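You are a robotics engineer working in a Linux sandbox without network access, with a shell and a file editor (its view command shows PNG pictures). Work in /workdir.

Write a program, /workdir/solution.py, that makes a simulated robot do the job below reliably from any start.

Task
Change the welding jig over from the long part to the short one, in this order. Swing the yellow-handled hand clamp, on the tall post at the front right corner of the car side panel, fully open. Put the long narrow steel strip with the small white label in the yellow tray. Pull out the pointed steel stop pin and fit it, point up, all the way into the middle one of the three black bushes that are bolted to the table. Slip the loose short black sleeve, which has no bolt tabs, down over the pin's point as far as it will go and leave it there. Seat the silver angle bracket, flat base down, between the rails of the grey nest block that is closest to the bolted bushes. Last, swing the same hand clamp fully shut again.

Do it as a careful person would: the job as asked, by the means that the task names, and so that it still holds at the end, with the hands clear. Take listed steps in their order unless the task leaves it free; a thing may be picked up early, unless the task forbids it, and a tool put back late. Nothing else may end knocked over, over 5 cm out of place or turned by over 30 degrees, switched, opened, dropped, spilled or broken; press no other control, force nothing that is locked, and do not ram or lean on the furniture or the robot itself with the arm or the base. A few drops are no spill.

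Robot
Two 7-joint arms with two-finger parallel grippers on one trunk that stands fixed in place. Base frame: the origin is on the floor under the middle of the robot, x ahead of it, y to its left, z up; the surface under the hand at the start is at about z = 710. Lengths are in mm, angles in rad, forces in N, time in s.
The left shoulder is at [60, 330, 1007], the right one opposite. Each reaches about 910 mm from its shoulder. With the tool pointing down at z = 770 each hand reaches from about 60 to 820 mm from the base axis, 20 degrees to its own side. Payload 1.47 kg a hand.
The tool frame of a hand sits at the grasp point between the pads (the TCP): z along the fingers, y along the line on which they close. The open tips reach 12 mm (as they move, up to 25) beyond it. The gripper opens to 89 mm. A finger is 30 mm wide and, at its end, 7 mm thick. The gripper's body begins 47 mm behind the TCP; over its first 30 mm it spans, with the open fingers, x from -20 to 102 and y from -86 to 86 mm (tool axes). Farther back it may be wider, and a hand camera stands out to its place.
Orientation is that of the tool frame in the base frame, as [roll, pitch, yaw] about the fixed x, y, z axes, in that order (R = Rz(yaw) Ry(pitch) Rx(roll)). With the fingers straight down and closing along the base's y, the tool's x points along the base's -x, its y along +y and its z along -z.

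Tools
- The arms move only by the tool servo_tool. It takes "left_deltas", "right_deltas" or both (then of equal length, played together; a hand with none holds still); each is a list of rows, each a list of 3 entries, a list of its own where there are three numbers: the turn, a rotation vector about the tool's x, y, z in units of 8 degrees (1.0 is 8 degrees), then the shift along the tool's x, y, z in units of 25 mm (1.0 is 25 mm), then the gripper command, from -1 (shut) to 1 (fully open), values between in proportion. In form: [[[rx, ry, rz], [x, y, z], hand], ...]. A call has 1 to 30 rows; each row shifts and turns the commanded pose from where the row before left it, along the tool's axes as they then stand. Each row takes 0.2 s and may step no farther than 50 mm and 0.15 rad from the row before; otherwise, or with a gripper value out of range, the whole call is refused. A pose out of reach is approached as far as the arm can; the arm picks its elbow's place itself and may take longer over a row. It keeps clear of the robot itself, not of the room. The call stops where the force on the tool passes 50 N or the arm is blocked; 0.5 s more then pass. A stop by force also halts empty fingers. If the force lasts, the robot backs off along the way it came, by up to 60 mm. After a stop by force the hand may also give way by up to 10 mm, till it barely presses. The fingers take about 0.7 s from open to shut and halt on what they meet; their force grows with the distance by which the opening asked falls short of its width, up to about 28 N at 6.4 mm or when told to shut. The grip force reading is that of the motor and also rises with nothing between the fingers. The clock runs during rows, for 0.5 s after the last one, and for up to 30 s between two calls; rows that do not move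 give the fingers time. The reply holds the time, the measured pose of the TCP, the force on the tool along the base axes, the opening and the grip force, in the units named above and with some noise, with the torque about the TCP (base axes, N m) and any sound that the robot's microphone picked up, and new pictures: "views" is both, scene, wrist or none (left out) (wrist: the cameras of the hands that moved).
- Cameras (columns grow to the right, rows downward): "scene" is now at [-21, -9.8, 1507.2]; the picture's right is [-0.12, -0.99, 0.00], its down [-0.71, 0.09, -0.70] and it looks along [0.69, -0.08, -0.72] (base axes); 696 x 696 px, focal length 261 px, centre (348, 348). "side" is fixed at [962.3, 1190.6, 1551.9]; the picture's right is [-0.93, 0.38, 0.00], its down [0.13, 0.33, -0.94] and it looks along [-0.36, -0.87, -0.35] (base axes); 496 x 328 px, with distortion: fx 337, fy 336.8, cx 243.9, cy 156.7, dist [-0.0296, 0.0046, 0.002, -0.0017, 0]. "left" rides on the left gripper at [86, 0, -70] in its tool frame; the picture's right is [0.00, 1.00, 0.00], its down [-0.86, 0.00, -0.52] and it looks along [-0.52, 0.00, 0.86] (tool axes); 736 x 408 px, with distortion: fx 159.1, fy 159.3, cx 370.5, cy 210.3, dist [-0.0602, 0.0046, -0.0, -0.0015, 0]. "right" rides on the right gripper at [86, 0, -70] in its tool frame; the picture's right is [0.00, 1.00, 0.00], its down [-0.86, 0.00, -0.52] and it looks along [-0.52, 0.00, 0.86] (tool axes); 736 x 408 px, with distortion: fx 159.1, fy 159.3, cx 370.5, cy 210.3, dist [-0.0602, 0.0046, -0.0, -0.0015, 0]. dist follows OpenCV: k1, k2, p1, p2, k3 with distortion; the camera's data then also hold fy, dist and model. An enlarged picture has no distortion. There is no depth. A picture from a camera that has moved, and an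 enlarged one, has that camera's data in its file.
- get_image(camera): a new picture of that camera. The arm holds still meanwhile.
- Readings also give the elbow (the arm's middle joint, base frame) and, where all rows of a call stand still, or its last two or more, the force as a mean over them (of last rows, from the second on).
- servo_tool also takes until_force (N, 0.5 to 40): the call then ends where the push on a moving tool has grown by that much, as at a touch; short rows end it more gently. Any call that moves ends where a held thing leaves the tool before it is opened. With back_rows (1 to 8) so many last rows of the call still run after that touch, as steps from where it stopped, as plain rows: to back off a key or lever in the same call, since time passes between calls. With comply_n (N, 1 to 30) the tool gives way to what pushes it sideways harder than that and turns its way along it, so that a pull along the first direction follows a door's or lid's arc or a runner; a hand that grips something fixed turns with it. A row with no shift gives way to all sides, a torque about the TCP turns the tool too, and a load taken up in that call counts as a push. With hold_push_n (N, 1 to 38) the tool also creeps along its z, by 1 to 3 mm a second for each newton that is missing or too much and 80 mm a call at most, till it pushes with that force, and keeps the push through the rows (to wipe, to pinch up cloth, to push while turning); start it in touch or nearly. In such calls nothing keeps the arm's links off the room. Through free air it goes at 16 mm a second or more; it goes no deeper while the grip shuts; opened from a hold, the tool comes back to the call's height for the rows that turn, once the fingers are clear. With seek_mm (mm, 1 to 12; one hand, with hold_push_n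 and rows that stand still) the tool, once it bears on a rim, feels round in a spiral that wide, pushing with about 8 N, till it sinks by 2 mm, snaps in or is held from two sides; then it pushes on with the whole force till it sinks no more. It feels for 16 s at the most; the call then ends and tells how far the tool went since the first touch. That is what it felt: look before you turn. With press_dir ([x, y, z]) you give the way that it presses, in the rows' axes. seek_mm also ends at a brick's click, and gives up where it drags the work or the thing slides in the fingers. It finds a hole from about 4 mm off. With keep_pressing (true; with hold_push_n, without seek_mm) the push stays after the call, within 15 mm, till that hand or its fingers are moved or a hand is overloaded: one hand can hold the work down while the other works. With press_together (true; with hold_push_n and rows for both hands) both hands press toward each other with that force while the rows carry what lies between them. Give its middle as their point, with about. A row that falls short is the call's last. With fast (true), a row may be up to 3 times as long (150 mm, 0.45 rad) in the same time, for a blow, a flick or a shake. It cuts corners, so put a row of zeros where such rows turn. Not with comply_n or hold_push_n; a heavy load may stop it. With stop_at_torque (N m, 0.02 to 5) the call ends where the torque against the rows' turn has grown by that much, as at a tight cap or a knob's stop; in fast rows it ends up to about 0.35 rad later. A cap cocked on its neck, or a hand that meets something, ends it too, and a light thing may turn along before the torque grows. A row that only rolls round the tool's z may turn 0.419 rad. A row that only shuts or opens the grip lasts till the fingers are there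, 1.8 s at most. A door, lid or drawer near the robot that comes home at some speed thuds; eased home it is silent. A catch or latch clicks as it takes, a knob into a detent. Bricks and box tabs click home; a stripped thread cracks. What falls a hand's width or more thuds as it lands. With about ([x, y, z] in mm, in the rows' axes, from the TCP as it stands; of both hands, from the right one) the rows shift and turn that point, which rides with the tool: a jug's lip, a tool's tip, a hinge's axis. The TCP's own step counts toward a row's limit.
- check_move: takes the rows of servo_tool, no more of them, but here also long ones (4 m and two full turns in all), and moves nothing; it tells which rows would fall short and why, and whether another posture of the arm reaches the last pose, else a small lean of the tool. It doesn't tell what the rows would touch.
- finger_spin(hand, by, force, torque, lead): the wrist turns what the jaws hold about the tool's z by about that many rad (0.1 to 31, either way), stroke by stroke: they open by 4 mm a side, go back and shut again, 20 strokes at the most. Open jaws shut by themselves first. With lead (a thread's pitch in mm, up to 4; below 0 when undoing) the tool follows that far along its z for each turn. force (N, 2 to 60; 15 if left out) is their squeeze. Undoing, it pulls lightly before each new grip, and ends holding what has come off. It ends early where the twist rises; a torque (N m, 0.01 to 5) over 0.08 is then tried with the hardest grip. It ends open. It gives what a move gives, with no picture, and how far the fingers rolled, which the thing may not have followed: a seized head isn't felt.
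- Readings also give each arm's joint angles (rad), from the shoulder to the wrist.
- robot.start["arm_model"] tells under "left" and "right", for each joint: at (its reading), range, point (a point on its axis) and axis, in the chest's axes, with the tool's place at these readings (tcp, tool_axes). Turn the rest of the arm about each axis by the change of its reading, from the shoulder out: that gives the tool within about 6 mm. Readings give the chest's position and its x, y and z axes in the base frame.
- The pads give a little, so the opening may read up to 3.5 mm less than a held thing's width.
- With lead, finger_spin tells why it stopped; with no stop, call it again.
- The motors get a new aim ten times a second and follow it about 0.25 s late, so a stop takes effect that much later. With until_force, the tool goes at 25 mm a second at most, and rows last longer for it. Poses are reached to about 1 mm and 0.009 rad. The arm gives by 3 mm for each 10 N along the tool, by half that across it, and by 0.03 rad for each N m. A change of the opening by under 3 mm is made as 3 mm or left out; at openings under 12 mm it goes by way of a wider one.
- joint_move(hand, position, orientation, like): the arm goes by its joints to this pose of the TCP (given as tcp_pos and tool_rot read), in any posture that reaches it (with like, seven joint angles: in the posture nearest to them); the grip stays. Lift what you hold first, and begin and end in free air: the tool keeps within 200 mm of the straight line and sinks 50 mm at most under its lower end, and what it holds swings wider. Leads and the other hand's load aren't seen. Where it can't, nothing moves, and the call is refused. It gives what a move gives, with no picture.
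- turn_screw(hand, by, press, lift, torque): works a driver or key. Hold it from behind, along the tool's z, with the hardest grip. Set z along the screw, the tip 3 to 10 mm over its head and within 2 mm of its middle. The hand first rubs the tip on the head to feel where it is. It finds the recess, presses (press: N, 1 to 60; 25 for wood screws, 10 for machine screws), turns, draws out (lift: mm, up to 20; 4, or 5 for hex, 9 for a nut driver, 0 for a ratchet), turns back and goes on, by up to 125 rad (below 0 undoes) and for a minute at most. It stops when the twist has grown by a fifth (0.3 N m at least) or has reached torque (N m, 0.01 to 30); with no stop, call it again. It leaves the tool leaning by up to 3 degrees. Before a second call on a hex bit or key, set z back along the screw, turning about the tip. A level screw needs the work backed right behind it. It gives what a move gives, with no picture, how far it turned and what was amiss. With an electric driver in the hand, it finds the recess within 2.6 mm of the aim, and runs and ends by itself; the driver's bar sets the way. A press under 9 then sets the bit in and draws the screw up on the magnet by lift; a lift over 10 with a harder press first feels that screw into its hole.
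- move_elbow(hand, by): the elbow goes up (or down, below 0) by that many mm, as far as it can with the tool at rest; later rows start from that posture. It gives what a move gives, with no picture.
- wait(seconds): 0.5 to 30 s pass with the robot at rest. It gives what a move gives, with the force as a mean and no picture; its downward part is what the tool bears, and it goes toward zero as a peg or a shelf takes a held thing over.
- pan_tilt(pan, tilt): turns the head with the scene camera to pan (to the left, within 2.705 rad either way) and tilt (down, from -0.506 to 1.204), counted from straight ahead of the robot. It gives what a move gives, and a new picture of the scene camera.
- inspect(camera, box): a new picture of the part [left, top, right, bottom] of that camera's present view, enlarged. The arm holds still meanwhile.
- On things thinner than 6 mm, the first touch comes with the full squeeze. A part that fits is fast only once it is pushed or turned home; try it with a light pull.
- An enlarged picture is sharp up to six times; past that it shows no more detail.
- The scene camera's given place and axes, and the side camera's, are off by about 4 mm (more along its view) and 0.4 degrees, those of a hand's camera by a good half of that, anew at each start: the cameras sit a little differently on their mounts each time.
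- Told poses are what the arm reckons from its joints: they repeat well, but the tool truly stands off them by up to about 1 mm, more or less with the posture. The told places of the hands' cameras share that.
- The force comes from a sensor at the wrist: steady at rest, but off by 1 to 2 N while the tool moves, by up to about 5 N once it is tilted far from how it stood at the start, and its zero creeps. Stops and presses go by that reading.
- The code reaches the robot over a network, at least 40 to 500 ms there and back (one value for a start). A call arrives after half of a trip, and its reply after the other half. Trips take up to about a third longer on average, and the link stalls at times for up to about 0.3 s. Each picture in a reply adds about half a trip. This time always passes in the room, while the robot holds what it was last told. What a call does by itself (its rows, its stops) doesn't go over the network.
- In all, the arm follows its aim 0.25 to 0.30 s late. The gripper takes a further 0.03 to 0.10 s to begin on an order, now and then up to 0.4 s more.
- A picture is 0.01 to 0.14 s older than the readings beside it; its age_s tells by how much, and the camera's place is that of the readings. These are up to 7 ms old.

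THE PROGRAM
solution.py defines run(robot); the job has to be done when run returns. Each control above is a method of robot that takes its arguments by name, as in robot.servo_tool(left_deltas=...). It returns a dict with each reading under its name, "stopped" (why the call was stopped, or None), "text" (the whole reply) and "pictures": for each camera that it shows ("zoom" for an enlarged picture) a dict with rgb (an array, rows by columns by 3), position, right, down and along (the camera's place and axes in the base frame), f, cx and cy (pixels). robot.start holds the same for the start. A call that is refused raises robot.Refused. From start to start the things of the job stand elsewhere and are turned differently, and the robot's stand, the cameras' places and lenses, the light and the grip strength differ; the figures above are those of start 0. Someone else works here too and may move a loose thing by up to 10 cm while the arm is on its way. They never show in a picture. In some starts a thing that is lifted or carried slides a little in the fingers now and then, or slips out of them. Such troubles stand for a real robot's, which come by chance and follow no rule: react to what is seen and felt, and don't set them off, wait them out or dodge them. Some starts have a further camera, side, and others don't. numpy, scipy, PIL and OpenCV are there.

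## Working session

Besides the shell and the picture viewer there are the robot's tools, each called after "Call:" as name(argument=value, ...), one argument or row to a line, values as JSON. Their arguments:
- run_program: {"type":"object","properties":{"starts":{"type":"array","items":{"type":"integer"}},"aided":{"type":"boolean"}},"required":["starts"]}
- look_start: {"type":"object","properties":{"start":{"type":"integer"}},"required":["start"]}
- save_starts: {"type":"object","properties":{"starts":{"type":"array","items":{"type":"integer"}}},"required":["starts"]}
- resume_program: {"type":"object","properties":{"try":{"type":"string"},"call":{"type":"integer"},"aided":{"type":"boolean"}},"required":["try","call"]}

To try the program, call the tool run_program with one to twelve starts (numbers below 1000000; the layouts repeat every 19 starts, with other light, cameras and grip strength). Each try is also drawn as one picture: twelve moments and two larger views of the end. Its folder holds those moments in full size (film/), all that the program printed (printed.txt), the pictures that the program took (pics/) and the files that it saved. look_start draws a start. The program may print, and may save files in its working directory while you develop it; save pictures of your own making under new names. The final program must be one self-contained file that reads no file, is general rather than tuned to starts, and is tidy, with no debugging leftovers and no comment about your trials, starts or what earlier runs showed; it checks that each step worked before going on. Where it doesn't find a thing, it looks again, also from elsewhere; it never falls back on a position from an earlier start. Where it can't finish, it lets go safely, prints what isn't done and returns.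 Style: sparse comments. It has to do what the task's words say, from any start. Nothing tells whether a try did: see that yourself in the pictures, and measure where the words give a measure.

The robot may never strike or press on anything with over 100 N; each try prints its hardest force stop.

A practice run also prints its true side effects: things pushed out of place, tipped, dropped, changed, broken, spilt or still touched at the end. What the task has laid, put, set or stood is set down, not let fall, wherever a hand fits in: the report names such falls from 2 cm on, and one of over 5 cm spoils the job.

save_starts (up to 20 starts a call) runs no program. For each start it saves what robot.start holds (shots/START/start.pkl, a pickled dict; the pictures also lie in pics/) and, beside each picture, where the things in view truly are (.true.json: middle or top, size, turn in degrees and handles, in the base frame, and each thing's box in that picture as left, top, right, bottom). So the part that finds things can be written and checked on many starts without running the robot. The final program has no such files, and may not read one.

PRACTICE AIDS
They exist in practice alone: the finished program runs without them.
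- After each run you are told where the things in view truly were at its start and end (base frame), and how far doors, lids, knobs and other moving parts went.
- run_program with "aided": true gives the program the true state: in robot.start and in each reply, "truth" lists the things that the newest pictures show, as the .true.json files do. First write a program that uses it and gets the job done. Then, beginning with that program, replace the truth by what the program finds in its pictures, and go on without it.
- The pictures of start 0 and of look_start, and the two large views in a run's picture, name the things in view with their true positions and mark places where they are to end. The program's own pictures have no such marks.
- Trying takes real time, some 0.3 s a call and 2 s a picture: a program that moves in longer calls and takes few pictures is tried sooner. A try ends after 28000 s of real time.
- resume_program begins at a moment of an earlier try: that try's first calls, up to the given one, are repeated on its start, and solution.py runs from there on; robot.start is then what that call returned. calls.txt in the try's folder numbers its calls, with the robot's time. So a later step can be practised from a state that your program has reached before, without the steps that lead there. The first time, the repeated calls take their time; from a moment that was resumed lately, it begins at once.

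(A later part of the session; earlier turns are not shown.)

```bash
cd /workdir && cat x_log.py ed.py st.py x_e1.py x_exp.py build.py
```

```text
import time as _time, pickle as _pickle, os as _os, traceback as _tb
np.set_printoptions(precision=1,suppress=True,linewidth=200)
_L=[];_S={'t':0,'n':0,'truth':{},'calls':0}
def log(*a): _L.append(f"{_S['t']:6.1f} #{_S['calls']} "+' '.join(str(x) for x in a))
def _draw(view,items):
    im=view.rgb[...,::-1].copy()
    for sh,pose in items:
        pts,px,n=view.edges(sh,pose)
        if not len(px): continue
        off,sure=view.offsets(px,n,max(1.6,.6*view.scale(pose.p)))
        for (u,v),s in zip(px,sure): cv2.circle(im,(int(round(u*16)),int(round(v*16))),14,(0,255,0) if s>.3 else (0,0,255),-1,cv2.LINE_AA,4)
    return im
_NAMES=dict(strip='test coupon',pin='locating pin',sleeve='spare bush',bracket='gusset bracket',tray='pin tray',nest='right bracket nest',bush='middle pin bush',clamp='front right hand clamp')
def _true(th):
    t=_S['truth'].get(_NAMES.get(th.name))
    if not t or not th.pose: return ''
    if th.name=='clamp': return f"err {th.pose.p-t['pivot']} now {t['now']}"
    if 'centre' in t: return f"err {th.middle()-t['centre']} tilt {t['tilt']} yaw {t['yaw']}"
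    return f"err {th.pose.p-t['top']}"
def _ps(p): return f"{p.p} tilt {np.degrees(angle(p.R[:,2],Z)):.1f} yaw {np.degrees(azimuth(p.R[:,0])):.1f}" if p else None
def _keep(tag,view,things,guess=None):
    _S['n']+=1;f=f"{_S['n']:03d}_{tag}"
    cv2.imwrite(f+'.jpg',_draw(view,[(t.shape,t.pose) for t in things if t.pose]),[1,85])
    _pickle.dump(dict(png=cv2.imencode('.png',view.rgb)[1],cam=(view.camera.p,view.camera.R),focal=view.focal,centre=view.centre,tool=[(p.p,p.R) for _,p in view.blinds],open=getattr(view,'opening',None),poses={t.name:(t.pose.p,t.pose.R) for t in things if t.pose},guess=guess and (guess.p,guess.R),known=[(t.name,t.pose.p,t.pose.R) for t in _S['jig'].known()]),open(f+'.pkl','wb'))
    return f
class _Robot:
    def __init__(s,r): s.r=r;s.start=r.start;s.Refused=r.Refused;_S['truth'].update({t['name']:t for t in r.start.get('truth',[])})
    def __getattr__(s,n):
        def f(**k):
            o=getattr(s.r,n)(**k);_S['calls']+=1;_S['t']=o.get('t',_S['t']);_S['truth'].update({t['name']:t for t in o.get('truth') or []})
            if o.get('stopped') and 'changed by' not in o['stopped']: log('   STOP',n,o['stopped'][:170])
            for l in o['text'].split('\n'):
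                if 'sound' in l or 'heard' in l or 'fall short' in l: log('   >',l[:200])
            return o
        return f
def _wrap(cls,name,after):
    old=getattr(cls,name)
    def new(self,*a,**k):
        try: r=old(self,*a,**k)
        except Trouble as e: log(name,'TROUBLE',e);raise
        if after: after(self,r,*a,**k)
        return r
    setattr(cls,name,new)
_sup=[]
_wrap(Thing,'match',lambda s,r,*a,**k:_sup.append(round(r[1],2)))
_wrap(Arm,'look',lambda s,r,*a:setattr(r,'opening',s.opening))
_wrap(Arm,'calibrate',lambda s,r:log('calib',s.side,r,s.mount.p))
_wrap(Arm,'grip',lambda s,r,w:log('grip',s.side,round(w),'->',s.opening,'p',s.pose.p,'f',s.force,'q',np.array(s.reply[s.side+'_joint angles'])))
_wrap(Arm,'feel',lambda s,r,g,f,st:log('feel',f,r,'left',g.p-s.pose.p,'f',s.force,'tq',np.array(s.reply[s.side+'_ft_torque'])*10))
_wrap(Arm,'settle',lambda s,r,g,t:log('settle',g.p-s.pose.p,np.degrees(rotvec(g.R@s.pose.R.T))))
def _pl(s,r,arms,part,start,place,holds):
    if start is part.pose or start is None:
        t=r and (part.pose@r[2].tool);u=r and place.frame()@r[3]@r[2].tool
        log('plan',part.name,r and (round(float(r[0]),1),r[1].side,'w',r[2].width,'lean',round(np.degrees(angle(t.R[:,2],-Z))),'head',round(np.degrees(azimuth(t.R[:,0]))),'->',round(np.degrees(angle(u.R[:,2],-Z))),round(np.degrees(azimuth(u.R[:,0])))))
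_wrap(Jig,'plan',_pl)
_sight=Eyes.sight
def _sight2(s,arm,thing,view=None):
    view=view or arm.look(thing.middle(),thing.radius+(20 if thing.rough else 8));_sup.clear();b=thing.pose
    r=_sight(s,arm,thing,view);log('sight',thing.name,r,_sup,'d',thing.pose.p-b.p,_ps(thing.pose),_true(thing),_keep(thing.name,view,[thing]+[arm.load]*bool(arm.load),b));return r
Eyes.sight=_sight2
_inh=Eyes.in_hand
def _inh2(s,arm,view):
    _sup.clear();b=arm.grasp.tool.inverse();_inh(s,arm,view);a=arm.grasp.tool.inverse()
    log('in hand',arm.load.name,_sup,'d',a.at(arm.load.centre)-b.at(arm.load.centre),np.degrees(rotvec(a.R@b.R.T)),_true(arm.load))
Eyes.in_hand=_inh2
_wrap(Eyes,'spot',lambda s,r,t,v,rs:log('spot',t.name,len(v),r,_ps(t.pose),_true(t),_keep('spot_'+t.name,v[0],[t]) if len(v)==1 else ''))
_wrap(Job,'sight_clamp',lambda s,r,v:log('clamp',len(v),s.jig.clamp.pose.p,'lean',round(np.degrees(s.jig.clamp.lean()),1),'yaw',round(np.degrees(azimuth(s.jig.clamp.level().R[:,0])),1),_true(s.jig.clamp),_keep('clamp',v[0],[s.jig.clamp])))
_wrap(Job,'handle_grasp',lambda s,r,*a:log('handle grasp',r))
_wrap(Job,'pull_handle',lambda s,r,arm,*l:log('pulled',bool(r),round(np.degrees(s.jig.clamp.lean()),1),'f',arm.force,'open',arm.opening))
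for _n in 'pick carry lower release recover approach travel'.split(): _wrap(Job,_n,None)
_init=Job.__init__
def _init2(s,r): _init(s,r);_S['jig']=s.jig;_S['job']=s
Job.__init__=_init2
_run=run;_print=print
def print(*a): log('PRINT',*a);(a[0]!='Done:') and _print(round(_S['t']),*a)
def run(robot):
    t0=_time.process_time()
    try: _run(_Robot(robot))
    except Exception: log(_tb.format_exc());_print(_tb.format_exc()[-600:])
    finally:
        open('log.txt','w').write('\n'.join(_L)+'\n');_print('t',round(_S['t']),'calls',_S['calls'],'cpu',round(_time.process_time()-t0),'MB',__import__('resource').getrusage(0).ru_maxrss//1024)
def sub(f,a,b):
    s=open(f).read(); assert s.count(a)==1,(f,a,s.count(a)); open(f,'w').write(s.replace(a,b))
def between(f,a,b,new):
    s=open(f).read(); i=s.index(a); j=s.index(b,i); open(f,'w').write(s[:i]+new+s[j:])
G,M,V,P,A,J,B=['/workdir/src/'+n+'.py' for n in '10_geom 20_models 30_vision 35_parts 40_arm 50_jig 60_job'.split()]
L='/workdir/x_log.py'
import sys,glob,re
for run in [r for p in sys.argv[1:] for r in sorted(glob.glob('runs/'+p),key=lambda r:(r[:8],int(r.split('start')[1])))]:
    try: L=open(run+'/log.txt').read().split('\n')
    except: continue
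    cur=None;out={}
    for l in L:
        m=re.search(r'in hand (\w+)',l)
        if m: cur=m[1]
        m=re.search(r'feel 8 True left \[(.*?)\]',l)
        if m and cur: out.setdefault(cur,[]).append(round(-35-float(m[1].split()[2])))
    print(run[5:],' '.join(f'{k}{v}' for k,v in out.items()),'pulls',sum('pulled' in l for l in L),'slips',sum('left the tool' in l and 'STOP' in l for l in L))
def run(robot):
    a=bare(robot,'left',0);show(a,'start',['gusset bracket']);t0=a.reply['t']
    a.play([a.aim]*2,hold_push_n=9,seek_mm=3,press_dir=list(-Z@a.aim.R));show(a,'seek',['gusset bracket']);print(a.reply['t']-t0,a.reply['stopped'],[l for l in a.reply['text'].split('\n') if 'seek' in l or 'felt' in l or 'touch' in l])
    a.aim=a.pose;a.grip(25);show(a,'open',['gusset bracket']);a.move(backed(a.aim,60))
np.set_printoptions(precision=1,suppress=True,linewidth=200)
def bare(robot,side,width):
    a=Arm.__new__(Arm);a.robot=robot;a.side=side;a.shoulder=np.array([60,330 if side=='left' else -330,1007.]);a.read(robot.start);a.aim=a.pose;a.width=width;return a
def show(a,tag,name=None):
    t=[{k:v for k,v in t.items() if k in('centre','tilt')} for t in a.reply.get('truth') or [] if t['name'] in(name or ())]
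    print(tag,a.pose.p,'f',a.force,'tq',np.array(a.reply[a.side+'_ft_torque'])*10,a.opening,(a.reply['stopped'] or '')[:60],t)
import sys,glob
src='\n\n'.join(open(f).read().strip('\n')+'\n' for f in sorted(glob.glob('/workdir/src/*.py')))
for extra in sys.argv[1:]: src+='\n\n'+open(extra).read()
open('/workdir/solution.py','w').write(src)
compile(src,'solution.py','exec');print(len(src.split('\n')),'lines')
```

```bash
cd /workdir && python3 build.py x_log.py && free -m && du -sh runs && df -h /workdir | tail -1
```

```text
1464 lines
               total        used        free      shared  buff/cache   available
Mem:            3984         343        3480          13         385        3641
Swap:              0           0           0
1.4G	runs
/dev/vda        252G  2.9G   79G   4% /
```

Call:
run_program(
  starts=[11,16,17,7,2,13,0,1],
  aided=true,
)

```text
start 11: the program ran to its end; ended at 343 s after 179 calls; force stops 0; side effects: none; picture: runs/019_start11/film.png
truly, at the start (base frame, mm): front right hand clamp middle [773.0, -68.0, 1195.0], turned to -0.0 degrees (shut 0.0, open 75.0); test coupon middle [555.0, 323.0, 760.0], turned -90.0 degrees; pin tray middle [306.0, -116.0, 727.0], turned -153.0 degrees; locating pin middle [530.0, -280.0, 750.0], turned -90.0 degrees; middle pin bush top [530.0, 100.0, 710.0], turned -90.0 degrees; spare bush middle [368.0, 154.0, 725.0], turned -11.0 degrees; gusset bracket middle [362.0, 323.0, 728.0], turned 90.0 degrees; right bracket nest top [550.0, 340.0, 740.0], turned -90.0 degrees
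truly, at the end (base frame, mm): front right hand clamp middle [773.0, -68.0, 1195.0], turned to 0.1 degrees (shut 0.0, open 75.0); test coupon middle [307.0, -116.0, 726.0], turned 148.0 degrees; pin tray middle [306.0, -116.0, 727.0], turned -153.0 degrees; locating pin middle [530.0, 99.0, 750.0], turned -44.0 degrees; middle pin bush top [530.0, 100.0, 710.0], turned -90.0 degrees; spare bush middle [530.0, 99.0, 790.0], turned -11.0 degrees; gusset bracket middle [551.0, 340.0, 758.0], turned 90.0 degrees; right bracket nest top [550.0, 340.0, 740.0], turned -90.0 degrees
truly, parts that move: front right hand clamp turns from 0 (shut) to 75 (open) degrees: -0 at the start, -0 to 74.4 on the way, 0.1 at the end; side hand clamp turns from 0 (shut) to 75 (open) degrees: -0 at the start, -0 to -0 on the way, -0 at the end
t 343 calls 179 cpu 51 MB 203

start 16: the program ran to its end; ended at 673 s after 362 calls; force stops 0; side effects: none; picture: runs/019_start16/film.png
truly, at the start (base frame, mm): front right hand clamp middle [773.0, -68.0, 1195.0], turned to -0.0 degrees (shut 0.0, open 75.0); test coupon middle [555.0, 323.0, 760.0], turned -90.0 degrees; pin tray middle [312.0, -274.0, 727.0], turned -84.0 degrees; locating pin middle [530.0, -280.0, 750.0], turned -90.0 degrees; middle pin bush top [530.0, 100.0, 710.0], turned -90.0 degrees; spare bush middle [366.0, -17.0, 725.0], turned 151.0 degrees; gusset bracket middle [366.0, 199.0, 728.0], turned -144.0 degrees; right bracket nest top [550.0, 340.0, 740.0], turned -90.0 degrees
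truly, at the end (base frame, mm): front right hand clamp middle [701.0, -75.0, 1250.0], turned to 75.0 degrees (shut 0.0, open 75.0); test coupon middle [314.0, -277.0, 726.0], turned 156.0 degrees; pin tray middle [312.0, -274.0, 727.0], turned -84.0 degrees; locating pin middle [530.0, 101.0, 750.0], turned -39.0 degrees; middle pin bush top [530.0, 100.0, 710.0], turned -90.0 degrees; spare bush middle [529.0, 101.0, 789.0], turned -156.0 degrees; gusset bracket middle [398.0, 364.0, 728.0], turned -42.0 degrees; right bracket nest top [550.0, 340.0, 740.0], turned -90.0 degrees
truly, parts that move: front right hand clamp turns from 0 (shut) to 75 (open) degrees: -0 at the start, -0 to 75 on the way, 75 at the end
343 Trouble: the bracket cannot be put down as it is held
359 Trouble: the bracket did not come along
563 Trouble: the bracket cannot be put down as it is held
622 Trouble: the bracket cannot be put down as it is held
667 Trouble: there is no room to take the bracket
673 Not done: seat the bracket in the nest
673 Not done: shut the hand clamp
t 673 calls 362 cpu 198 MB 201

start 17: the program ran to its end; ended at 288 s after 151 calls; force stops 0; side effects: none; picture: runs/019_start17/film.png
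truly, at the start (base frame, mm): front right hand clamp middle [773.0, -118.0, 1195.0], turned to -0.0 degrees (shut 0.0, open 75.0); test coupon middle [555.0, 273.0, 760.0], turned -90.0 degrees; pin tray middle [360.0, -308.0, 727.0], turned 171.0 degrees; locating pin middle [530.0, -330.0, 750.0], turned -90.0 degrees; middle pin bush top [530.0, 50.0, 710.0], turned -90.0 degrees; spare bush middle [416.0, -91.0, 725.0], turned -173.0 degrees; gusset bracket middle [391.0, 179.0, 728.0], turned -151.0 degrees; right bracket nest top [550.0, 290.0, 740.0], turned -90.0 degrees
truly, at the end (base frame, mm): front right hand clamp middle [773.0, -118.0, 1195.0], turned to 0.0 degrees (shut 0.0, open 75.0); test coupon middle [361.0, -308.0, 726.0], turned 111.0 degrees; pin tray middle [360.0, -308.0, 727.0], turned 171.0 degrees; locating pin middle [530.0, 50.0, 750.0], turned -45.0 degrees; middle pin bush top [530.0, 50.0, 710.0], turned -90.0 degrees; spare bush middle [530.0, 50.0, 790.0], turned -146.0 degrees; gusset bracket middle [550.0, 290.0, 758.0], turned 90.0 degrees; right bracket nest top [550.0, 290.0, 740.0], turned -90.0 degrees
truly, parts that move: front right hand clamp turns from 0 (shut) to 75 (open) degrees: -0 at the start, -0 to 75 on the way, 0 at the end; side hand clamp turns from 0 (shut) to 75 (open) degrees: -0 at the start, -0 to -0 on the way, -0 at the end
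t 288 calls 151 cpu 50 MB 198

start 7: the program ran to its end; ended at 337 s after 190 calls; force stops 0; side effects: none; picture: runs/019_start7/film.png
truly, at the start (base frame, mm): front right hand clamp middle [823.0, -118.0, 1195.0], turned to -0.0 degrees (shut 0.0, open 75.0); test coupon middle [605.0, 273.0, 760.0], turned -90.0 degrees; pin tray middle [316.0, -104.0, 727.0], turned -8.0 degrees; locating pin middle [580.0, -330.0, 750.0], turned -90.0 degrees; middle pin bush top [580.0, 50.0, 710.0], turned -90.0 degrees; spare bush middle [378.0, 109.0, 725.0], turned -70.0 degrees; gusset bracket middle [394.0, 211.0, 728.0], turned -142.0 degrees; right bracket nest top [600.0, 290.0, 740.0], turned -90.0 degrees
truly, at the end (base frame, mm): front right hand clamp middle [823.0, -118.0, 1195.0], turned to -0.0 degrees (shut 0.0, open 75.0); test coupon middle [316.0, -104.0, 726.0], turned -128.0 degrees; pin tray middle [316.0, -104.0, 727.0], turned -8.0 degrees; locating pin middle [580.0, 50.0, 750.0], turned -60.0 degrees; middle pin bush top [580.0, 50.0, 710.0], turned -90.0 degrees; spare bush middle [580.0, 50.0, 789.0], turned -44.0 degrees; gusset bracket middle [600.0, 291.0, 758.0], turned 90.0 degrees; right bracket nest top [600.0, 290.0, 740.0], turned -90.0 degrees
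truly, parts that move: front right hand clamp turns from 0 (shut) to 75 (open) degrees: -0 at the start, -0 to 75 on the way, -0 at the end; side hand clamp turns from 0 (shut) to 75 (open) degrees: -0 at the start, -0 to -0 on the way, -0 at the end
182 Trouble: the sleeve did not come along
t 337 calls 189 cpu 59 MB 206

start 2: the program ran to its end; ended at 322 s after 150 calls; force stops 0; side effects: none; picture: runs/019_start2/film.png
truly, at the start (base frame, mm): front right hand clamp middle [773.0, -68.0, 1195.0], turned to -0.0 degrees (shut 0.0, open 75.0); test coupon middle [555.0, 323.0, 760.0], turned -90.0 degrees; pin tray middle [331.0, -234.0, 727.0], turned 166.0 degrees; locating pin middle [530.0, -280.0, 750.0], turned -90.0 degrees; middle pin bush top [530.0, 100.0, 710.0], turned -90.0 degrees; spare bush middle [386.0, 127.0, 725.0], turned -113.0 degrees; gusset bracket middle [401.0, 363.0, 728.0], turned -118.0 degrees; right bracket nest top [550.0, 340.0, 740.0], turned -90.0 degrees
truly, at the end (base frame, mm): front right hand clamp middle [773.0, -68.0, 1195.0], turned to -0.0 degrees (shut 0.0, open 75.0); test coupon middle [331.0, -234.0, 726.0], turned -135.0 degrees; pin tray middle [331.0, -234.0, 727.0], turned 166.0 degrees; locating pin middle [529.0, 100.0, 750.0], turned -43.0 degrees; middle pin bush top [530.0, 100.0, 710.0], turned -90.0 degrees; spare bush middle [531.0, 99.0, 790.0], turned -131.0 degrees; gusset bracket middle [551.0, 340.0, 758.0], turned 90.0 degrees; right bracket nest top [550.0, 340.0, 740.0], turned -90.0 degrees
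truly, parts that move: front right hand clamp turns from 0 (shut) to 75 (open) degrees: -0 at the start, -0 to 75 on the way, -0 at the end; side hand clamp turns from 0 (shut) to 75 (open) degrees: -0 at the start, -0 to -0 on the way, -0 at the end
195 Trouble: the hand met something beside the sleeve
t 321 calls 150 cpu 52 MB 205

start 13: the program ran to its end; ended at 317 s after 185 calls; force stops 0; side effects: none; picture: runs/019_start13/film.png
truly, at the start (base frame, mm): front right hand clamp middle [773.0, -68.0, 1195.0], turned to -0.0 degrees (shut 0.0, open 75.0); test coupon middle [555.0, 323.0, 760.0], turned -90.0 degrees; pin tray middle [387.0, -288.0, 727.0], turned 179.0 degrees; locating pin middle [530.0, -280.0, 750.0], turned -90.0 degrees; middle pin bush top [530.0, 100.0, 710.0], turned -90.0 degrees; spare bush middle [396.0, 39.0, 725.0], turned -54.0 degrees; gusset bracket middle [417.0, 123.0, 728.0], turned 96.0 degrees; right bracket nest top [550.0, 340.0, 740.0], turned -90.0 degrees
truly, at the end (base frame, mm): front right hand clamp middle [773.0, -68.0, 1195.0], turned to 0.0 degrees (shut 0.0, open 75.0); test coupon middle [387.0, -289.0, 726.0], turned 119.0 degrees; pin tray middle [387.0, -288.0, 727.0], turned 179.0 degrees; locating pin middle [529.0, 100.0, 750.0], turned -48.0 degrees; middle pin bush top [530.0, 100.0, 710.0], turned -90.0 degrees; spare bush middle [530.0, 100.0, 789.0], turned -30.0 degrees; gusset bracket middle [550.0, 340.0, 758.0], turned 90.0 degrees; right bracket nest top [550.0, 340.0, 740.0], turned -90.0 degrees
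truly, parts that move: front right hand clamp turns from 0 (shut) to 75 (open) degrees: -0 at the start, -0 to 74.9 on the way, 0 at the end
t 317 calls 185 cpu 54 MB 198

start 0: the program ran to its end; ended at 324 s after 149 calls; force stops 0; side effects: none; picture: runs/019_start0/film.png
truly, at the start (base frame, mm): front right hand clamp middle [773.0, -68.0, 1195.0], turned to -0.0 degrees (shut 0.0, open 75.0); test coupon middle [555.0, 323.0, 760.0], turned -90.0 degrees; pin tray middle [324.0, -143.0, 727.0], turned -69.0 degrees; locating pin middle [530.0, -280.0, 750.0], turned -90.0 degrees; middle pin bush top [530.0, 100.0, 710.0], turned -90.0 degrees; spare bush middle [408.0, 35.0, 725.0], turned -128.0 degrees; gusset bracket middle [407.0, 262.0, 728.0], turned 117.0 degrees; right bracket nest top [550.0, 340.0, 740.0], turned -90.0 degrees
truly, at the end (base frame, mm): front right hand clamp middle [773.0, -68.0, 1195.0], turned to -0.0 degrees (shut 0.0, open 75.0); test coupon middle [325.0, -143.0, 726.0], turned -160.0 degrees; pin tray middle [324.0, -143.0, 727.0], turned -69.0 degrees; locating pin middle [530.0, 100.0, 750.0], turned -43.0 degrees; middle pin bush top [530.0, 100.0, 710.0], turned -90.0 degrees; spare bush middle [530.0, 100.0, 790.0], turned -130.0 degrees; gusset bracket middle [550.0, 340.0, 758.0], turned 90.0 degrees; right bracket nest top [550.0, 340.0, 740.0], turned -90.0 degrees
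truly, parts that move: front right hand clamp turns from 0 (shut) to 75 (open) degrees: -0 at the start, -0 to 75 on the way, -0 at the end; side hand clamp turns from 0 (shut) to 75 (open) degrees: -0 at the start, -0 to -0 on the way, -0 at the end
194 Trouble: the fingers missed the sleeve
t 323 calls 149 cpu 58 MB 201

start 1: the program ran to its end; ended at 264 s after 153 calls; force stops 0; side effects: none; picture: runs/019_start1/film.png
truly, at the start (base frame, mm): front right hand clamp middle [773.0, -68.0, 1195.0], turned to -0.0 degrees (shut 0.0, open 75.0); test coupon middle [555.0, 323.0, 760.0], turned -90.0 degrees; pin tray middle [301.0, -146.0, 727.0], turned 101.0 degrees; locating pin middle [530.0, -280.0, 750.0], turned -90.0 degrees; middle pin bush top [530.0, 100.0, 710.0], turned -90.0 degrees; spare bush middle [396.0, 65.0, 725.0], turned 121.0 degrees; gusset bracket middle [427.0, 169.0, 728.0], turned 79.0 degrees; right bracket nest top [550.0, 340.0, 740.0], turned -90.0 degrees
truly, at the end (base frame, mm): front right hand clamp middle [773.0, -68.0, 1195.0], turned to 0.0 degrees (shut 0.0, open 75.0); test coupon middle [300.0, -147.0, 726.0], turned -169.0 degrees; pin tray middle [301.0, -146.0, 727.0], turned 101.0 degrees; locating pin middle [531.0, 100.0, 750.0], turned -44.0 degrees; middle pin bush top [530.0, 100.0, 710.0], turned -90.0 degrees; spare bush middle [531.0, 100.0, 790.0], turned 121.0 degrees; gusset bracket middle [551.0, 340.0, 758.0], turned 90.0 degrees; right bracket nest top [550.0, 340.0, 740.0], turned -90.0 degrees
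truly, parts that move: front right hand clamp turns from 0 (shut) to 75 (open) degrees: -0 at the start, -0 to 75 on the way, 0 at the end; side hand clamp turns from 0 (shut) to 75 (open) degrees: -0 at the start, -0 to -0 on the way, -0 at the end
t 264 calls 153 cpu 49 MB 199
```

```bash
cd /workdir && python3 st.py '019*'; grep -n "" runs/019_start16/log.txt | sed -n '/Done: slip/,$p' | cut -c1-230 | head -150
```

```text
019_start0 strip[-1] pin[-1] sleeve[-2] bracket[-1] pulls 2 slips 0
019_start1 strip[-2] pin[-1] sleeve[-3] bracket[9, -1] pulls 2 slips 0
019_start2 strip[0] pin[-1] sleeve[-2] bracket[-2] pulls 2 slips 0
019_start7 strip[0] pin[-1] sleeve[-1] bracket[11, 12, 13, 10, -1] pulls 2 slips 1
019_start11 strip[0] pin[0] sleeve[-1] bracket[10, -1] pulls 4 slips 2
019_start13 strip[1] pin[-1] sleeve[-1] bracket[12, 11, -1, -2] pulls 2 slips 0
019_start16 strip[-1] pin[0] sleeve[1, 2] bracket[18, 12, 7, 2, 2, 2, 14, 17, 8, 14, 18, 8, 8] pulls 1 slips 1
019_start17 strip[0] pin[-1] sleeve[-2] bracket[9, -2] pulls 2 slips 0
89: 256.5 #125 PRINT Done: slip the sleeve over the pin
90: 256.5 #125 plan bracket (2.4, 'left', 'w', 2.9, 'lean', 0, 'head', 36, '->', 1, -90)
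91: 260.5 #127 sight bracket True [0.73, 0.81] d [5.3 3.4 7.9] [370.8 201.4 717.6] tilt 1.7 yaw -143.5 err [5.4 2.5 7.6] tilt 0 yaw -144.0 028_bracket
92: 260.5 #127 plan bracket (2.5, 'left', 'w', 2.9, 'lean', 2, 'head', 36, '->', 1, -90)
93: 262.8 #129 sight bracket True [0.79, 0.82] d [-1.5 -0.6 -1.2] [369.3 200.7 716.4] tilt 0.8 yaw -143.4 err [3.5 1.4 6.4] tilt 0 yaw -144.0 029_bracket
94: 267.2 #131 feel 5 False left [ 0.9 -0.3 -0.3] f [ 0.  -0.2  0.3] tq [0.3 0.  0.1]
95: 268.6 #132 feel 5 False left [ 0.8 -0.3  0.2] f [ 0.1 -0.2  0.5] tq [0.2 0.1 0.1]
96: 270.1 #133 grip left 0 -> 2.9 p [382.7 182.  755.5] f [ 0.1 -0.4  0.3] q [-0.   0.1  0.4  2.7 -0.2  0.4  1.2]
97: 270.1 #134 sight bracket True [0.69, 0.65] d [-0.5 -1.  -2.4] [368.8 199.7 714. ] tilt 1.8 yaw -143.4 err [3.4 0.4 4. ] tilt 1 yaw -143.0 030_bracket
98: 273.3 #135 feel 20 False left [ 0.7 -0.  -0.5] f [ 0.  -0.4 -1. ] tq [ 0.3 -0.2 -0.1]
99: 278.2 #137 in hand bracket [0.61, 0.69, 0.69] d [ 0.8  1.6 -1.3] [ 0.2  0.2 -0.2] err [-1.6 -4.1  4.1] tilt 1 yaw 90.0
100: 278.2 #137 sight nest True [0.57] d [-0.1 -2.7 -0.4] [548.4 336.8 740.2] tilt 0.0 yaw -90.1 err [-1.6 -3.2  0.2] 031_nest
101: 280.5 #139 in hand bracket [0.68, 0.67, 0.65] d [-0.1 -0.   0.2] [ 0.  -0.1  0. ] err [-1.3 -4.6  4.8] tilt 1 yaw 90.0
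102: 280.5 #139 sight nest False [0.51] d [0. 0. 0.] [548.4 336.8 740.2] tilt 0.0 yaw -90.1 err [-1.6 -3.2  0.2] 032_nest
103: 290.1 #146 settle [-0.3  0.6 -1. ] [-0.1  0.7  0.2]
104: 291.6 #147 feel 8 True left [ -1.8   1.8 -52.7] f [-1.   0.3  1.8] tq [-0.6 -0.8  0. ]
105: 294.1 #150 in hand bracket [0.66, 0.66, 0.65] d [ 0.   0.1 -1.4] [ 0. -2. -0.] err [-1.9 -4.2  4.8] tilt 2 yaw 90.0
106: 294.1 #150 sight nest True [0.53] d [ 2.9  1.  -0.1] [551.3 337.8 740.1] tilt 0.0 yaw -91.0 err [ 1.3 -2.2  0.1] 033_nest
107: 296.4 #152 in hand bracket [0.67, 0.7, 0.7] d [-0.2 -0.1  0.4] [-0.  -0.5 -0. ] err [-1.7 -4.5  4.6] tilt 0 yaw 89.0
108: 296.4 #152 sight nest True [0.52] d [-3.4 -0.6  0.2] [547.8 337.2 740.3] tilt 0.0 yaw -89.9 err [-2.2 -2.8  0.3] 034_nest
109: 306.3 #159 settle [1.3 0.3 0.4] [ 0.  -0.1  0.2]
110: 307.9 #160 feel 8 True left [  1.3   0.5 -47.4] f [ 0.3 -0.9  0.5] tq [0.3 0.1 0. ]
111: 310.3 #163 in hand bracket [0.65, 0.64, 0.64] d [ 0.9  0.8 -3.3] [ 0.  -1.8  0. ] err [-2.9 -4.8  6.8] tilt 3 yaw 90.0
112: 310.3 #163 sight nest False [0.5] d [0. 0. 0.] [547.8 337.2 740.3] tilt 0.0 yaw -89.9 err [-2.2 -2.8  0.3] 035_nest
113: 312.6 #165 in hand bracket [0.65, 0.65, 0.67] d [-0.9 -0.7  1.7] [ 0.  -1.9 -0. ] err [-2.  -4.   5.3] tilt 2 yaw 90.0
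114: 312.6 #165 sight nest True [0.54] d [ 0.6 -0.1  0.4] [548.5 337.2 740.7] tilt 0.0 yaw -90.0 err [-1.5 -2.8  0.7] 036_nest
115: 322.3 #172 settle [0.4 0.1 0.5] [-0.1 -0.2 -0.1]
116: 324.2 #173 feel 8 True left [  1.5   0.1 -41.9] f [-2.8 -0.8  1.2] tq [0.7 0.6 0.6]
117: 329.2 #178 in hand bracket [0.57, 0.72, 0.71] d [-0.1  0.5 -3. ] [ 0.1 -8.7  0. ] err [-2.2 -4.3  7. ] tilt 9 yaw 90.0
118: 329.2 #178 sight nest False [0.52] d [0. 0. 0.] [548.5 337.2 740.7] tilt 0.0 yaw -90.0 err [-1.5 -2.8  0.7] 037_nest
119: 329.2 #178 plan bracket None
120: 329.2 #178 carry TROUBLE the bracket cannot be put down as it is held
121: 329.2 #178 lower TROUBLE the bracket cannot be put down as it is held
122: 329.2 #178 plan bracket (2.4, 'left', 'w', 2.9, 'lean', 7, 'head', -90, '->', 16, 90)
123: 339.1 #180 feel 5 True left [ -0.7  -0.7 -41.9] f [ 0.2 -0.6  0.7] tq [0.4 0.5 0.2]
124: 340.4 #181 grip left 25 -> 24.9 p [416.4 430.4 751.7] f [ 0.1 -0.1  0.5] q [-0.1  0.2 -0.1  2.6 -0.7  0.4  2. ]
125: 343.4 #184 sight bracket True [0.75, 0.83] d [-2.1 -1.2 -1.9] [393.5 434.8 715. ] tilt 1.2 yaw -89.7 err [0.9 2.  5. ] tilt 0 yaw -90.0 038_bracket
126: 343.4 #184 PRINT Trouble: the bracket cannot be put down as it is held
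127: 343.4 #184 plan bracket (2.6, 'left', 'w', 2.9, 'lean', 1, 'head', 90, '->', 0, -90)
128: 346.1 #186 sight bracket True [0.82] d [0.  2.3 0.2] [393.5 437.1 715.2] tilt 1.0 yaw -90.4 err [0.9 4.2 5.2] tilt 0 yaw -90.0 039_bracket
129: 350.2 #188 feel 5 False left [0.7 0.  1. ] f [ 0.1 -0.3  0.4] tq [0.4 0.  0.1]
130: 351.7 #189 feel 5 False left [ 0.2 -0.   0.4] f [ 0.  -0.1  0.4] tq [0.1 0.  0.1]
131: 353.2 #190 grip left 0 -> 2.9 p [417.4 437.2 754.2] f [ 0.  -0.2  0.5] q [-0.1  0.2 -0.1  2.6  0.1  0.4  1.2]
132: 353.2 #191 sight bracket True [0.58, 0.58] d [ 1.3 -0.8 -1.2] [394.8 436.3 714. ] tilt 1.9 yaw -90.5 err [2.5 3.6 4. ] tilt 1 yaw -90.0 040_bracket
133: 356.3 #192    STOP servo_tool stopped in row 5 (left hand): the held thing left the tool; the commanded pose is now the measured one
134: 356.3 #192 feel 20 True left [ 0.5  0.4 -0.1] f [ 0.2 -0.6  0.2] tq [0.9 0.3 0. ]
135: 356.3 #192 pick TROUBLE the bracket did not come along
136: 357.9 #193 grip left 22 -> 22.0 p [416.7 436.7 790.3] f [ 0.2 -0.3  0.4] q [-0.1  0.  -0.2  2.6  0.   0.5  1.3]
137: 359.4 #194 PRINT Trouble: the bracket did not come along
138: 362.2 #198 spot bracket 3 True [401.2 431.1 710.5] tilt 1.2 yaw -93.4 err [-1.1 -3.1  0.5] tilt 0 yaw -93.0 
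139: 362.2 #198 plan bracket (2.4, 'left', 'w', 2.9, 'lean', 1, 'head', 87, '->', 0, -90)
140: 396.4 #200 sight bracket True [0.76, 0.78] d [1.3 5.5 2.8] [402.4 436.6 713.2] tilt 1.4 yaw -93.6 err [0.9 2.8 3.2] tilt 0 yaw -93.0 041_bracket
141: 396.4 #200 plan bracket (2.5, 'left', 'w', 2.9, 'lean', 1, 'head', 86, '->', 0, -90)
142: 398.7 #202 sight bracket True [0.8, 0.79] d [0.7 0.6 1.2] [403.1 437.2 714.4] tilt 1.0 yaw -93.6 err [1.5 3.3 4.4] tilt 0 yaw -93.0 042_bracket
143: 403.2 #204 feel 5 False left [0.6 0.2 0.5] f [ 0.2 -0.2  0.6] tq [0.2 0.3 0.2]
144: 404.6 #205 feel 5 False left [0.4 0.1 0.4] f [ 0.3 -0.3  0.4] tq [0.4 0.4 0.1]
145: 406.1 #206 grip left 0 -> 2.9 p [426.4 435.9 753.2] f [ 0.4 -0.3  0.6] q [-0.1  0.2 -0.1  2.6  0.1  0.4  1.2]
146: 406.1 #207 sight bracket True [0.59, 0.57] d [1.5 1.2 0.9] [404.7 438.4 715.3] tilt 1.9 yaw -93.9 err [2.4 4.4 5.3] tilt 1 yaw -94.0 043_bracket
147: 409.3 #208 feel 20 False left [ 0.   0.1 -0.3] f [ 0.2 -0.5 -0.9] tq [0.7 0.1 0.1]
148: 415.4 #210 in hand bracket [0.67, 0.67, 0.64] d [-0.2  1.6 -0.1] [ 0.1 -0.6 -0. ] err [-1.6 -4.4  5.1] tilt 0 yaw 90.0
149: 415.4 #210 sight nest True [0.57] d [ 0.5 -0.8 -0. ] [549.  336.4 740.7] tilt 0.0 yaw -89.7 err [-1.  -3.6  0.7] 044_nest
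150: 417.7 #212 in hand bracket [0.63, 0.65, 0.67] d [-0.1 -0.   0.2] [ 0.  -0.2 -0. ] err [-2.5 -4.1  4.4] tilt 1 yaw 90.0
151: 417.7 #212 sight nest True [0.53] d [-0.6 -0.   0.1] [548.4 336.3 740.8] tilt 0.0 yaw -89.6 err [-1.6 -3.7  0.8] 045_nest
152: 419.9 #213 settle [0.2 0.3 0.1] [-0.1  0.2  0.2]
153: 422.3 #214 feel 8 True left [ -0.5   0.3 -37.2] f [ 0.  -0.5  0.4] tq [1.3 0.3 0.3]
154: 424.8 #217 in hand bracket [0.67, 0.68, 0.7] d [-0.1 -0.  -0.1] [ 0.  -0.2 -0. ] err [-2.1 -4.8  4.2] tilt 1 yaw 91.0
155: 424.8 #217 sight nest False [0.5] d [0. 0. 0.] [548.4 336.3 740.8] tilt 0.0 yaw -89.6 err [-1.6 -3.7  0.8] 046_nest
156: 427.0 #219 in hand bracket [0.67, 0.67, 0.67] d [ 0.1  0.1 -0.1] [ 0. -0.  0.] err [-1.8 -4.9  4.9] tilt 1 yaw 91.0
157: 427.0 #219 sight nest True [0.55] d [ 1.6  0.1 -0.2] [550.  336.4 740.6] tilt 0.0 yaw -89.9 err [-0.  -3.6  0.6] 047_nest
158: 435.4 #225 settle [ 0.7 -0.1  0.2] [ 0.1 -0.6  0. ]
159: 437.4 #226 feel 8 True left [  3.2  -0.2 -37.2] f [-3.4 -1.   0.6] tq [ 1.   1.4 -0.1]
160: 442.6 #230 in hand bracket [0.67, 0.67, 0.67] d [-0.  -0.   0.1] [ 0.  0. -0.] err [-2.5 -4.2  5.4] tilt 1 yaw 90.0
161: 442.6 #230 sight nest True [0.52] d [-2.1  0.8 -0.5] [547.8 337.3 740.1] tilt 0.0 yaw -89.5 err [-2.2 -2.7  0.1] 048_nest
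162: 446.2 #233 in hand bracket [0.65, 0.65, 0.67] d [-0.1 -0.   0.2] [-0.  -0.1 -0. ] err [-2.5 -4.2  4.5] tilt 1 yaw 91.0
163: 446.2 #233 sight nest True [0.52] d [ 0.3 -1.2  0.7] [548.2 336.  740.7] tilt 0.0 yaw -90.3 err [-1.8 -4.   0.7] 049_nest
164: 454.7 #239 settle [-0.1  0.4 -0. ] [ 0.1 -0.1 -0.3]
165: 457.0 #240 feel 8 True left [  0.9   0.3 -36.5] f [-0.5  0.   0.1] tq [1.3 0.  0.3]
166: 458.5 #241 grip left 25 -> 24.9 p [527.4 337.4 783.7] f [ 0.2 -0.5  0.5] q [ 0.1  0.3 -0.1  2.2  0.1  0.6 -1.6]
167: 461.6 #244 sight bracket True [0.83] d [1.5 0.6 1.3] [550.5 336.9 746. ] tilt 1.3 yaw 90.2 err [-1.  -4.1  6. ] tilt 0 yaw 90.0 050_bracket
168: 461.6 #244 plan bracket (2.6, 'left', 'w', 2.9, 'lean', 1, 'head', 90, '->', 0, 90)
169: 468.4 #246 sight bracket True [0.75, 0.83] d [-0.2  7.  -1.2] [550.2 343.9 744.9] tilt 1.5 yaw 90.0 err [-0.4  2.9  4.9] tilt 0 yaw 90.0 051_bracket
170: 468.4 #246 plan bracket (2.8, 'left', 'w', 2.9, 'lean', 1, 'head', 90, '->', 0, 90)
171: 470.6 #248 sight bracket True [0.79, 0.86] d [0.4 0.  0.3] [550.6 343.9 745.2] tilt 1.2 yaw 90.0 err [-0.1  2.9  5.2] tilt 0 yaw 90.0 052_bracket
172: 474.9 #250 feel 5 False left [-0.8  0.1 -0.6] f [ 0.2 -0.5  0.4] tq [0.8 0.2 0.2]
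173: 476.4 #251 feel 5 False left [-1.1 -0.4 -0.5] f [ 0.2 -0.5  0.3] tq [0.6 0.3 0.1]
174: 477.8 #252 grip left 0 -> 2.9 p [527.9 344.  785.6] f [-3.1 -0.3  1.8] q [ 0.2  0.3 -0.3  2.2  0.1  0.6  1.4]
175: 477.8 #253 sight bracket True [0.57, 0.55] d [ 1.6 -0.7 -1.4] [552.3 343.2 743.8] tilt 2.1 yaw 90.6 err [1.7 2.8 3.8] tilt 1 yaw 90.0 053_bracket
176: 481.2 #254 feel 20 False left [-1.5  0.3 -1.1] f [ 0.2 -0.3 -1.2] tq [0.5 0.6 0.1]
177: 482.5 #256 in hand bracket [0.53, 0.54, 0.73] d [1.9 1.9 0. ] [ 0.8 -1.2 -0.8] err [2.  3.8 3.6] tilt 1 yaw 89.0
178: 482.5 #256 sight nest True [0.67] d [2.8 7.1 0.3] [551.  343.1 741. ] tilt 0.0 yaw -90.1 err [1.  3.1 1. ] 054_nest
179: 484.7 #258 in hand bracket [0.73, 0.73, 0.68] d [-0.1 -0.   0.1] [0.  0.1 0. ] err [1.5 3.4 3.9] tilt 1 yaw 89.0
180: 484.7 #258 sight nest True [0.65] d [ 0.4 -0.5  0.1] [551.3 342.6 741.1] tilt 0.0 yaw -89.8 err [1.3 2.6 1.1] 055_nest
181: 490.6 #262 settle [-0.2  0.1 -0.9] [0.6 0.3 0.5]
182: 492.1 #263 feel 8 True left [ -1.    0.3 -48.8] f [-0.5  0.1  1.7] tq [-0.1  0.8  0. ]
183: 495.9 #267 in hand bracket [0.76, 0.76, 0.75] d [ 0.   0.  -0.4] [-0.  -0.7  0. ] err [1.2 3.9 4.4] tilt 1 yaw 90.0
184: 495.9 #267 sight nest True [0.72] d [-0.1  0.4 -0.2] [551.3 343.  740.8] tilt 0.0 yaw -89.9 err [1.3 3.  0.8] 056_nest
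185: 498.1 #269 in hand bracket [0.69, 0.69, 0.68] d [-0.  -0.1  0.1] [-0. -0.  0.] err [1.6 4.2 4.5] tilt 1 yaw 90.0
186: 498.1 #269 sight nest True [0.58] d [ 1.4 -0.4 -0.7] [552.6 342.5 740.1] tilt 0.0 yaw -90.1 err [2.6 2.5 0.1] 057_nest
187: 507.8 #276 settle [-0.2  0.1 -0.9] [ 0.1  0.5 -0.2]
188: 509.3 #277 feel 8 True left [ -1.6   0.3 -52.3] f [-0.8 -0.7  2.1] tq [ 1.7 -0.7  0.4]
189: 511.7 #280 in hand bracket [0.67, 0.7, 0.68] d [-0.  -0.  -1.1] [-0.  -1.8  0. ] err [1.7 3.6 4.8] tilt 3 yaw 89.0
190: 511.7 #280 sight nest True [0.68] d [-1.5  0.2  0.8] [551.1 342.7 741. ] tilt 0.0 yaw -90.0 err [1.1 2.7 1. ] 058_nest
191: 513.9 #282 in hand bracket [0.71, 0.72, 0.72] d [-0.3  0.1  0.4] [-0.  -0.5  0. ] err [1.  4.1 3.8] tilt 1 yaw 89.0
192: 513.9 #282 sight nest False [0.52] d [0. 0. 0.] [551.1 342.7 741. ] tilt 0.0 yaw -90.0 err [1.1 2.7 1. ] 059_nest
193: 517.4 #284 settle [-0.3 -0.2 -0.7] [ 0.5 -0.2 -0.3]
194: 519.2 #285 feel 8 True left [ -0.3  -0.4 -43.3] f [-0.1  0.  -1.2] tq [0.1 0.2 0.2]
195: 521.7 #288 in hand bracket [0.59, 0.69, 0.69] d [-0.2 -0.  -1.6] [-0.  -7.3  0. ] err [1.6 3.7 4.8] tilt 7 yaw 89.0
196: 521.7 #288 sight nest True [0.62] d [0.1 0.1 0. ] [551.3 342.8 741. ] tilt 0.0 yaw -89.7 err [1.3 2.8 1. ] 060_nest
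197: 523.9 #290 in hand bracket [0.71, 0.7, 0.71] d [-0.   0.   0.1] [-0.  -0.1  0. ] err [1.9 2.4 4.3] tilt 1 yaw 90.0
198: 523.9 #290 sight nest True [0.53] d [ 2.  -1.2 -1.2] [553.3 341.6 739.8] tilt 0.0 yaw -89.5 err [ 3.3  1.6 -0.2] 061_nest
199: 528.6 #293 settle [-0.2  0.1 -1.1] [-0.1 -0.  -0. ]
200: 530.3 #294 feel 8 True left [ -0.3   0.  -48.7] f [-1.8 -0.2  5.5] tq [ 0.6 -2.2  0.3]
201: 534.0 #298 in hand bracket [0.73, 0.73, 0.75] d [ 0.   0.  -0.3] [-0.   0.1 -0. ] err [0.7 3.5 4.3] tilt 1 yaw 90.0
202: 534.0 #298 sight nest True [0.58] d [-1.8  0.6  0.8] [551.4 342.2 740.7] tilt 0.0 yaw -89.6 err [1.4 2.2 0.7] 062_nest
203: 536.4 #300 in hand bracket [0.71, 0.71, 0.69] d [ 0.1 -0.  -0.1] [-0.   0.1  0. ] err [1.1 3.4 4.4] tilt 1 yaw 90.0
204: 536.4 #300 sight nest True [0.53] d [ 2.1 -1.4 -1. ] [553.5 340.8 739.7] tilt 0.0 yaw -89.1 err [ 3.5  0.8 -0.3] 063_nest
205: 546.2 #307 settle [-0.3 -0.3 -1.5] [0.2 1.1 0. ]
206: 547.6 #308 feel 8 True left [ -3.3  -0.1 -53.4] f [-0.2 -0.7  0.1] tq [ 0.8 -0.2  0.2]
207: 550.2 #311 in hand bracket [0.69, 0.72, 0.72] d [ 0.1 -0.  -1.6] [ 0.  -1.8 -0. ] err [1.3 3.4 5. ] tilt 3 yaw 90.0
208: 550.2 #311 sight nest True [0.66] d [-1.7  0.4  0.9] [551.8 341.2 740.5] tilt 0.0 yaw -89.4 err [1.8 1.2 0.5] 064_nest
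209: 550.2 #311 plan bracket None
210: 550.2 #311 carry TROUBLE the bracket cannot be put down as it is held
211: 550.2 #311 lower TROUBLE the bracket cannot be put down as it is held
212: 550.2 #311 plan bracket (1.4, 'left', 'w', 2.9, 'lean', 10, 'head', 90, '->', 12, -46)
213: 558.9 #313 feel 5 True left [  0.   -0.3 -42.3] f [-0.2 -0.2 -1.1] tq [ 0.8 -0.3  0.4]
214: 560.1 #314 grip left 25 -> 24.9 p [410.3 385.7 752.2] f [ 0.1 -0.5  0.2] q [ 0.2  0.1 -0.4  2.7  0.8  0.3 -1.6]
215: 563.1 #317 sight bracket True [0.82] d [ 0.2  2.3 -1.3] [395.  367.5 715. ] tilt 0.8 yaw -45.5 err [ 2.3 -1.3  5. ] tilt 0 yaw -46.0 065_bracket
216: 563.1 #317 PRINT Trouble: the bracket cannot be put down as it is held
217: 563.1 #317 plan bracket (2.3, 'left', 'w', 2.9, 'lean', 1, 'head', -46, '->', 0, 91)
218: 565.2 #319 sight bracket True [0.78, 0.77] d [ 1.8 -1.   0.9] [396.8 366.5 715.9] tilt 1.1 yaw -45.7 err [ 3.8 -2.1  5.9] tilt 0 yaw -46.0 066_bracket
219: 569.6 #321 feel 5 False left [ 0.6 -0.6  0.4] f [-0.2 -0.4  0.4] tq [ 0.6 -0.2  0.2]
220: 571.1 #322 feel 5 False left [-0.1  0.   0.2] f [ 0.  -0.5  0.4] tq [0.7 0.  0.2]
221: 572.6 #323 grip left 0 -> 2.9 p [413.4 383.4 755.1] f [ 0.  -0.5  0.4] q [ 0.1  0.1 -0.3  2.7  0.1  0.4 -1.1]
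222: 572.6 #324 sight bracket True [0.7, 0.68] d [-1.4 -1.1 -1.7] [395.4 365.5 714.2] tilt 0.4 yaw -45.8 err [ 1.4 -4.6  4.2] tilt 1 yaw -46.0 067_bracket
223: 575.8 #325 feel 20 False left [ 0.4 -0.6  0.2] f [-0.1 -0.4 -1.3] tq [ 0.7 -0.4  0.1]
224: 580.9 #327 in hand bracket [0.65, 0.51, 0.65] d [ 0.5  1.4 -0.1] [ 0.1  0.5 -0. ] err [0.9 3.7 4. ] tilt 0 yaw 90.0
225: 580.9 #327 sight nest True [0.68] d [-0.6  1.9  0.5] [551.3 343.1 741. ] tilt 0.0 yaw -90.0 err [1.3 3.1 1. ] 068_nest
226: 583.1 #329 in hand bracket [0.63, 0.64, 0.67] d [ 0.   0.4 -0. ] [ 0.8 -0.2 -0.4] err [1.3 4.6 4.3] tilt 1 yaw 90.0
227: 583.1 #329 sight nest False [0.51] d [0. 0. 0.] [551.3 343.1 741. ] tilt 0.0 yaw -90.0 err [1.3 3.1 1. ] 069_nest
228: 592.8 #336 settle [ 0.  -0.3  0.2] [ 0.3  0.3 -0.1]
229: 594.8 #337 feel 8 True left [ -0.1  -1.1 -43.4] f [0.2 0.5 1.1] tq [0.9 0.3 0.2]
230: 597.3 #340 in hand bracket [0.52, 0.62, 0.69] d [-0.6  0.1 -1.5] [-0.2 -8.7 -0.1] err [1.3 3.7 4. ] tilt 9 yaw 89.0
231: 597.3 #340 sight nest True [0.62] d [ 0.2 -0.3 -0.2] [551.5 342.8 740.8] tilt 0.0 yaw -89.7 err [1.5 2.8 0.8] 070_nest
232: 599.6 #342 in hand bracket [0.66, 0.66, 0.66] d [ 0.  -0.  -0.1] [-0.   0.1 -0. ] err [1.7 2.8 4.4] tilt 0 yaw 90.0
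233: 599.6 #342 sight nest True [0.55] d [ 1.4 -1.6 -0.7] [552.9 341.2 740. ] tilt 0.0 yaw -89.6 err [2.9 1.2 0. ] 071_nest
234: 604.3 #345 settle [ 0.3 -0.1  0.4] [ 0.2 -0.3 -0.1]
235: 606.2 #346 feel 8 True left [  0.8  -0.3 -42.6] f [-0.6  0.7  0.9] tq [0.  0.4 0.2]
236: 608.7 #349 in hand bracket [0.55, 0.67, 0.75] d [-0.2  0.4 -1.8] [ 0.9 -9.4  0.1] err [1.7 3.7 4.9] tilt 9 yaw 89.0
237: 608.7 #349 sight nest True [0.59] d [-1.3  0.1  0.4] [551.6 341.3 740.4] tilt 0.0 yaw -89.7 err [1.6 1.3 0.4] 072_nest
238: 608.7 #349 plan bracket None
```

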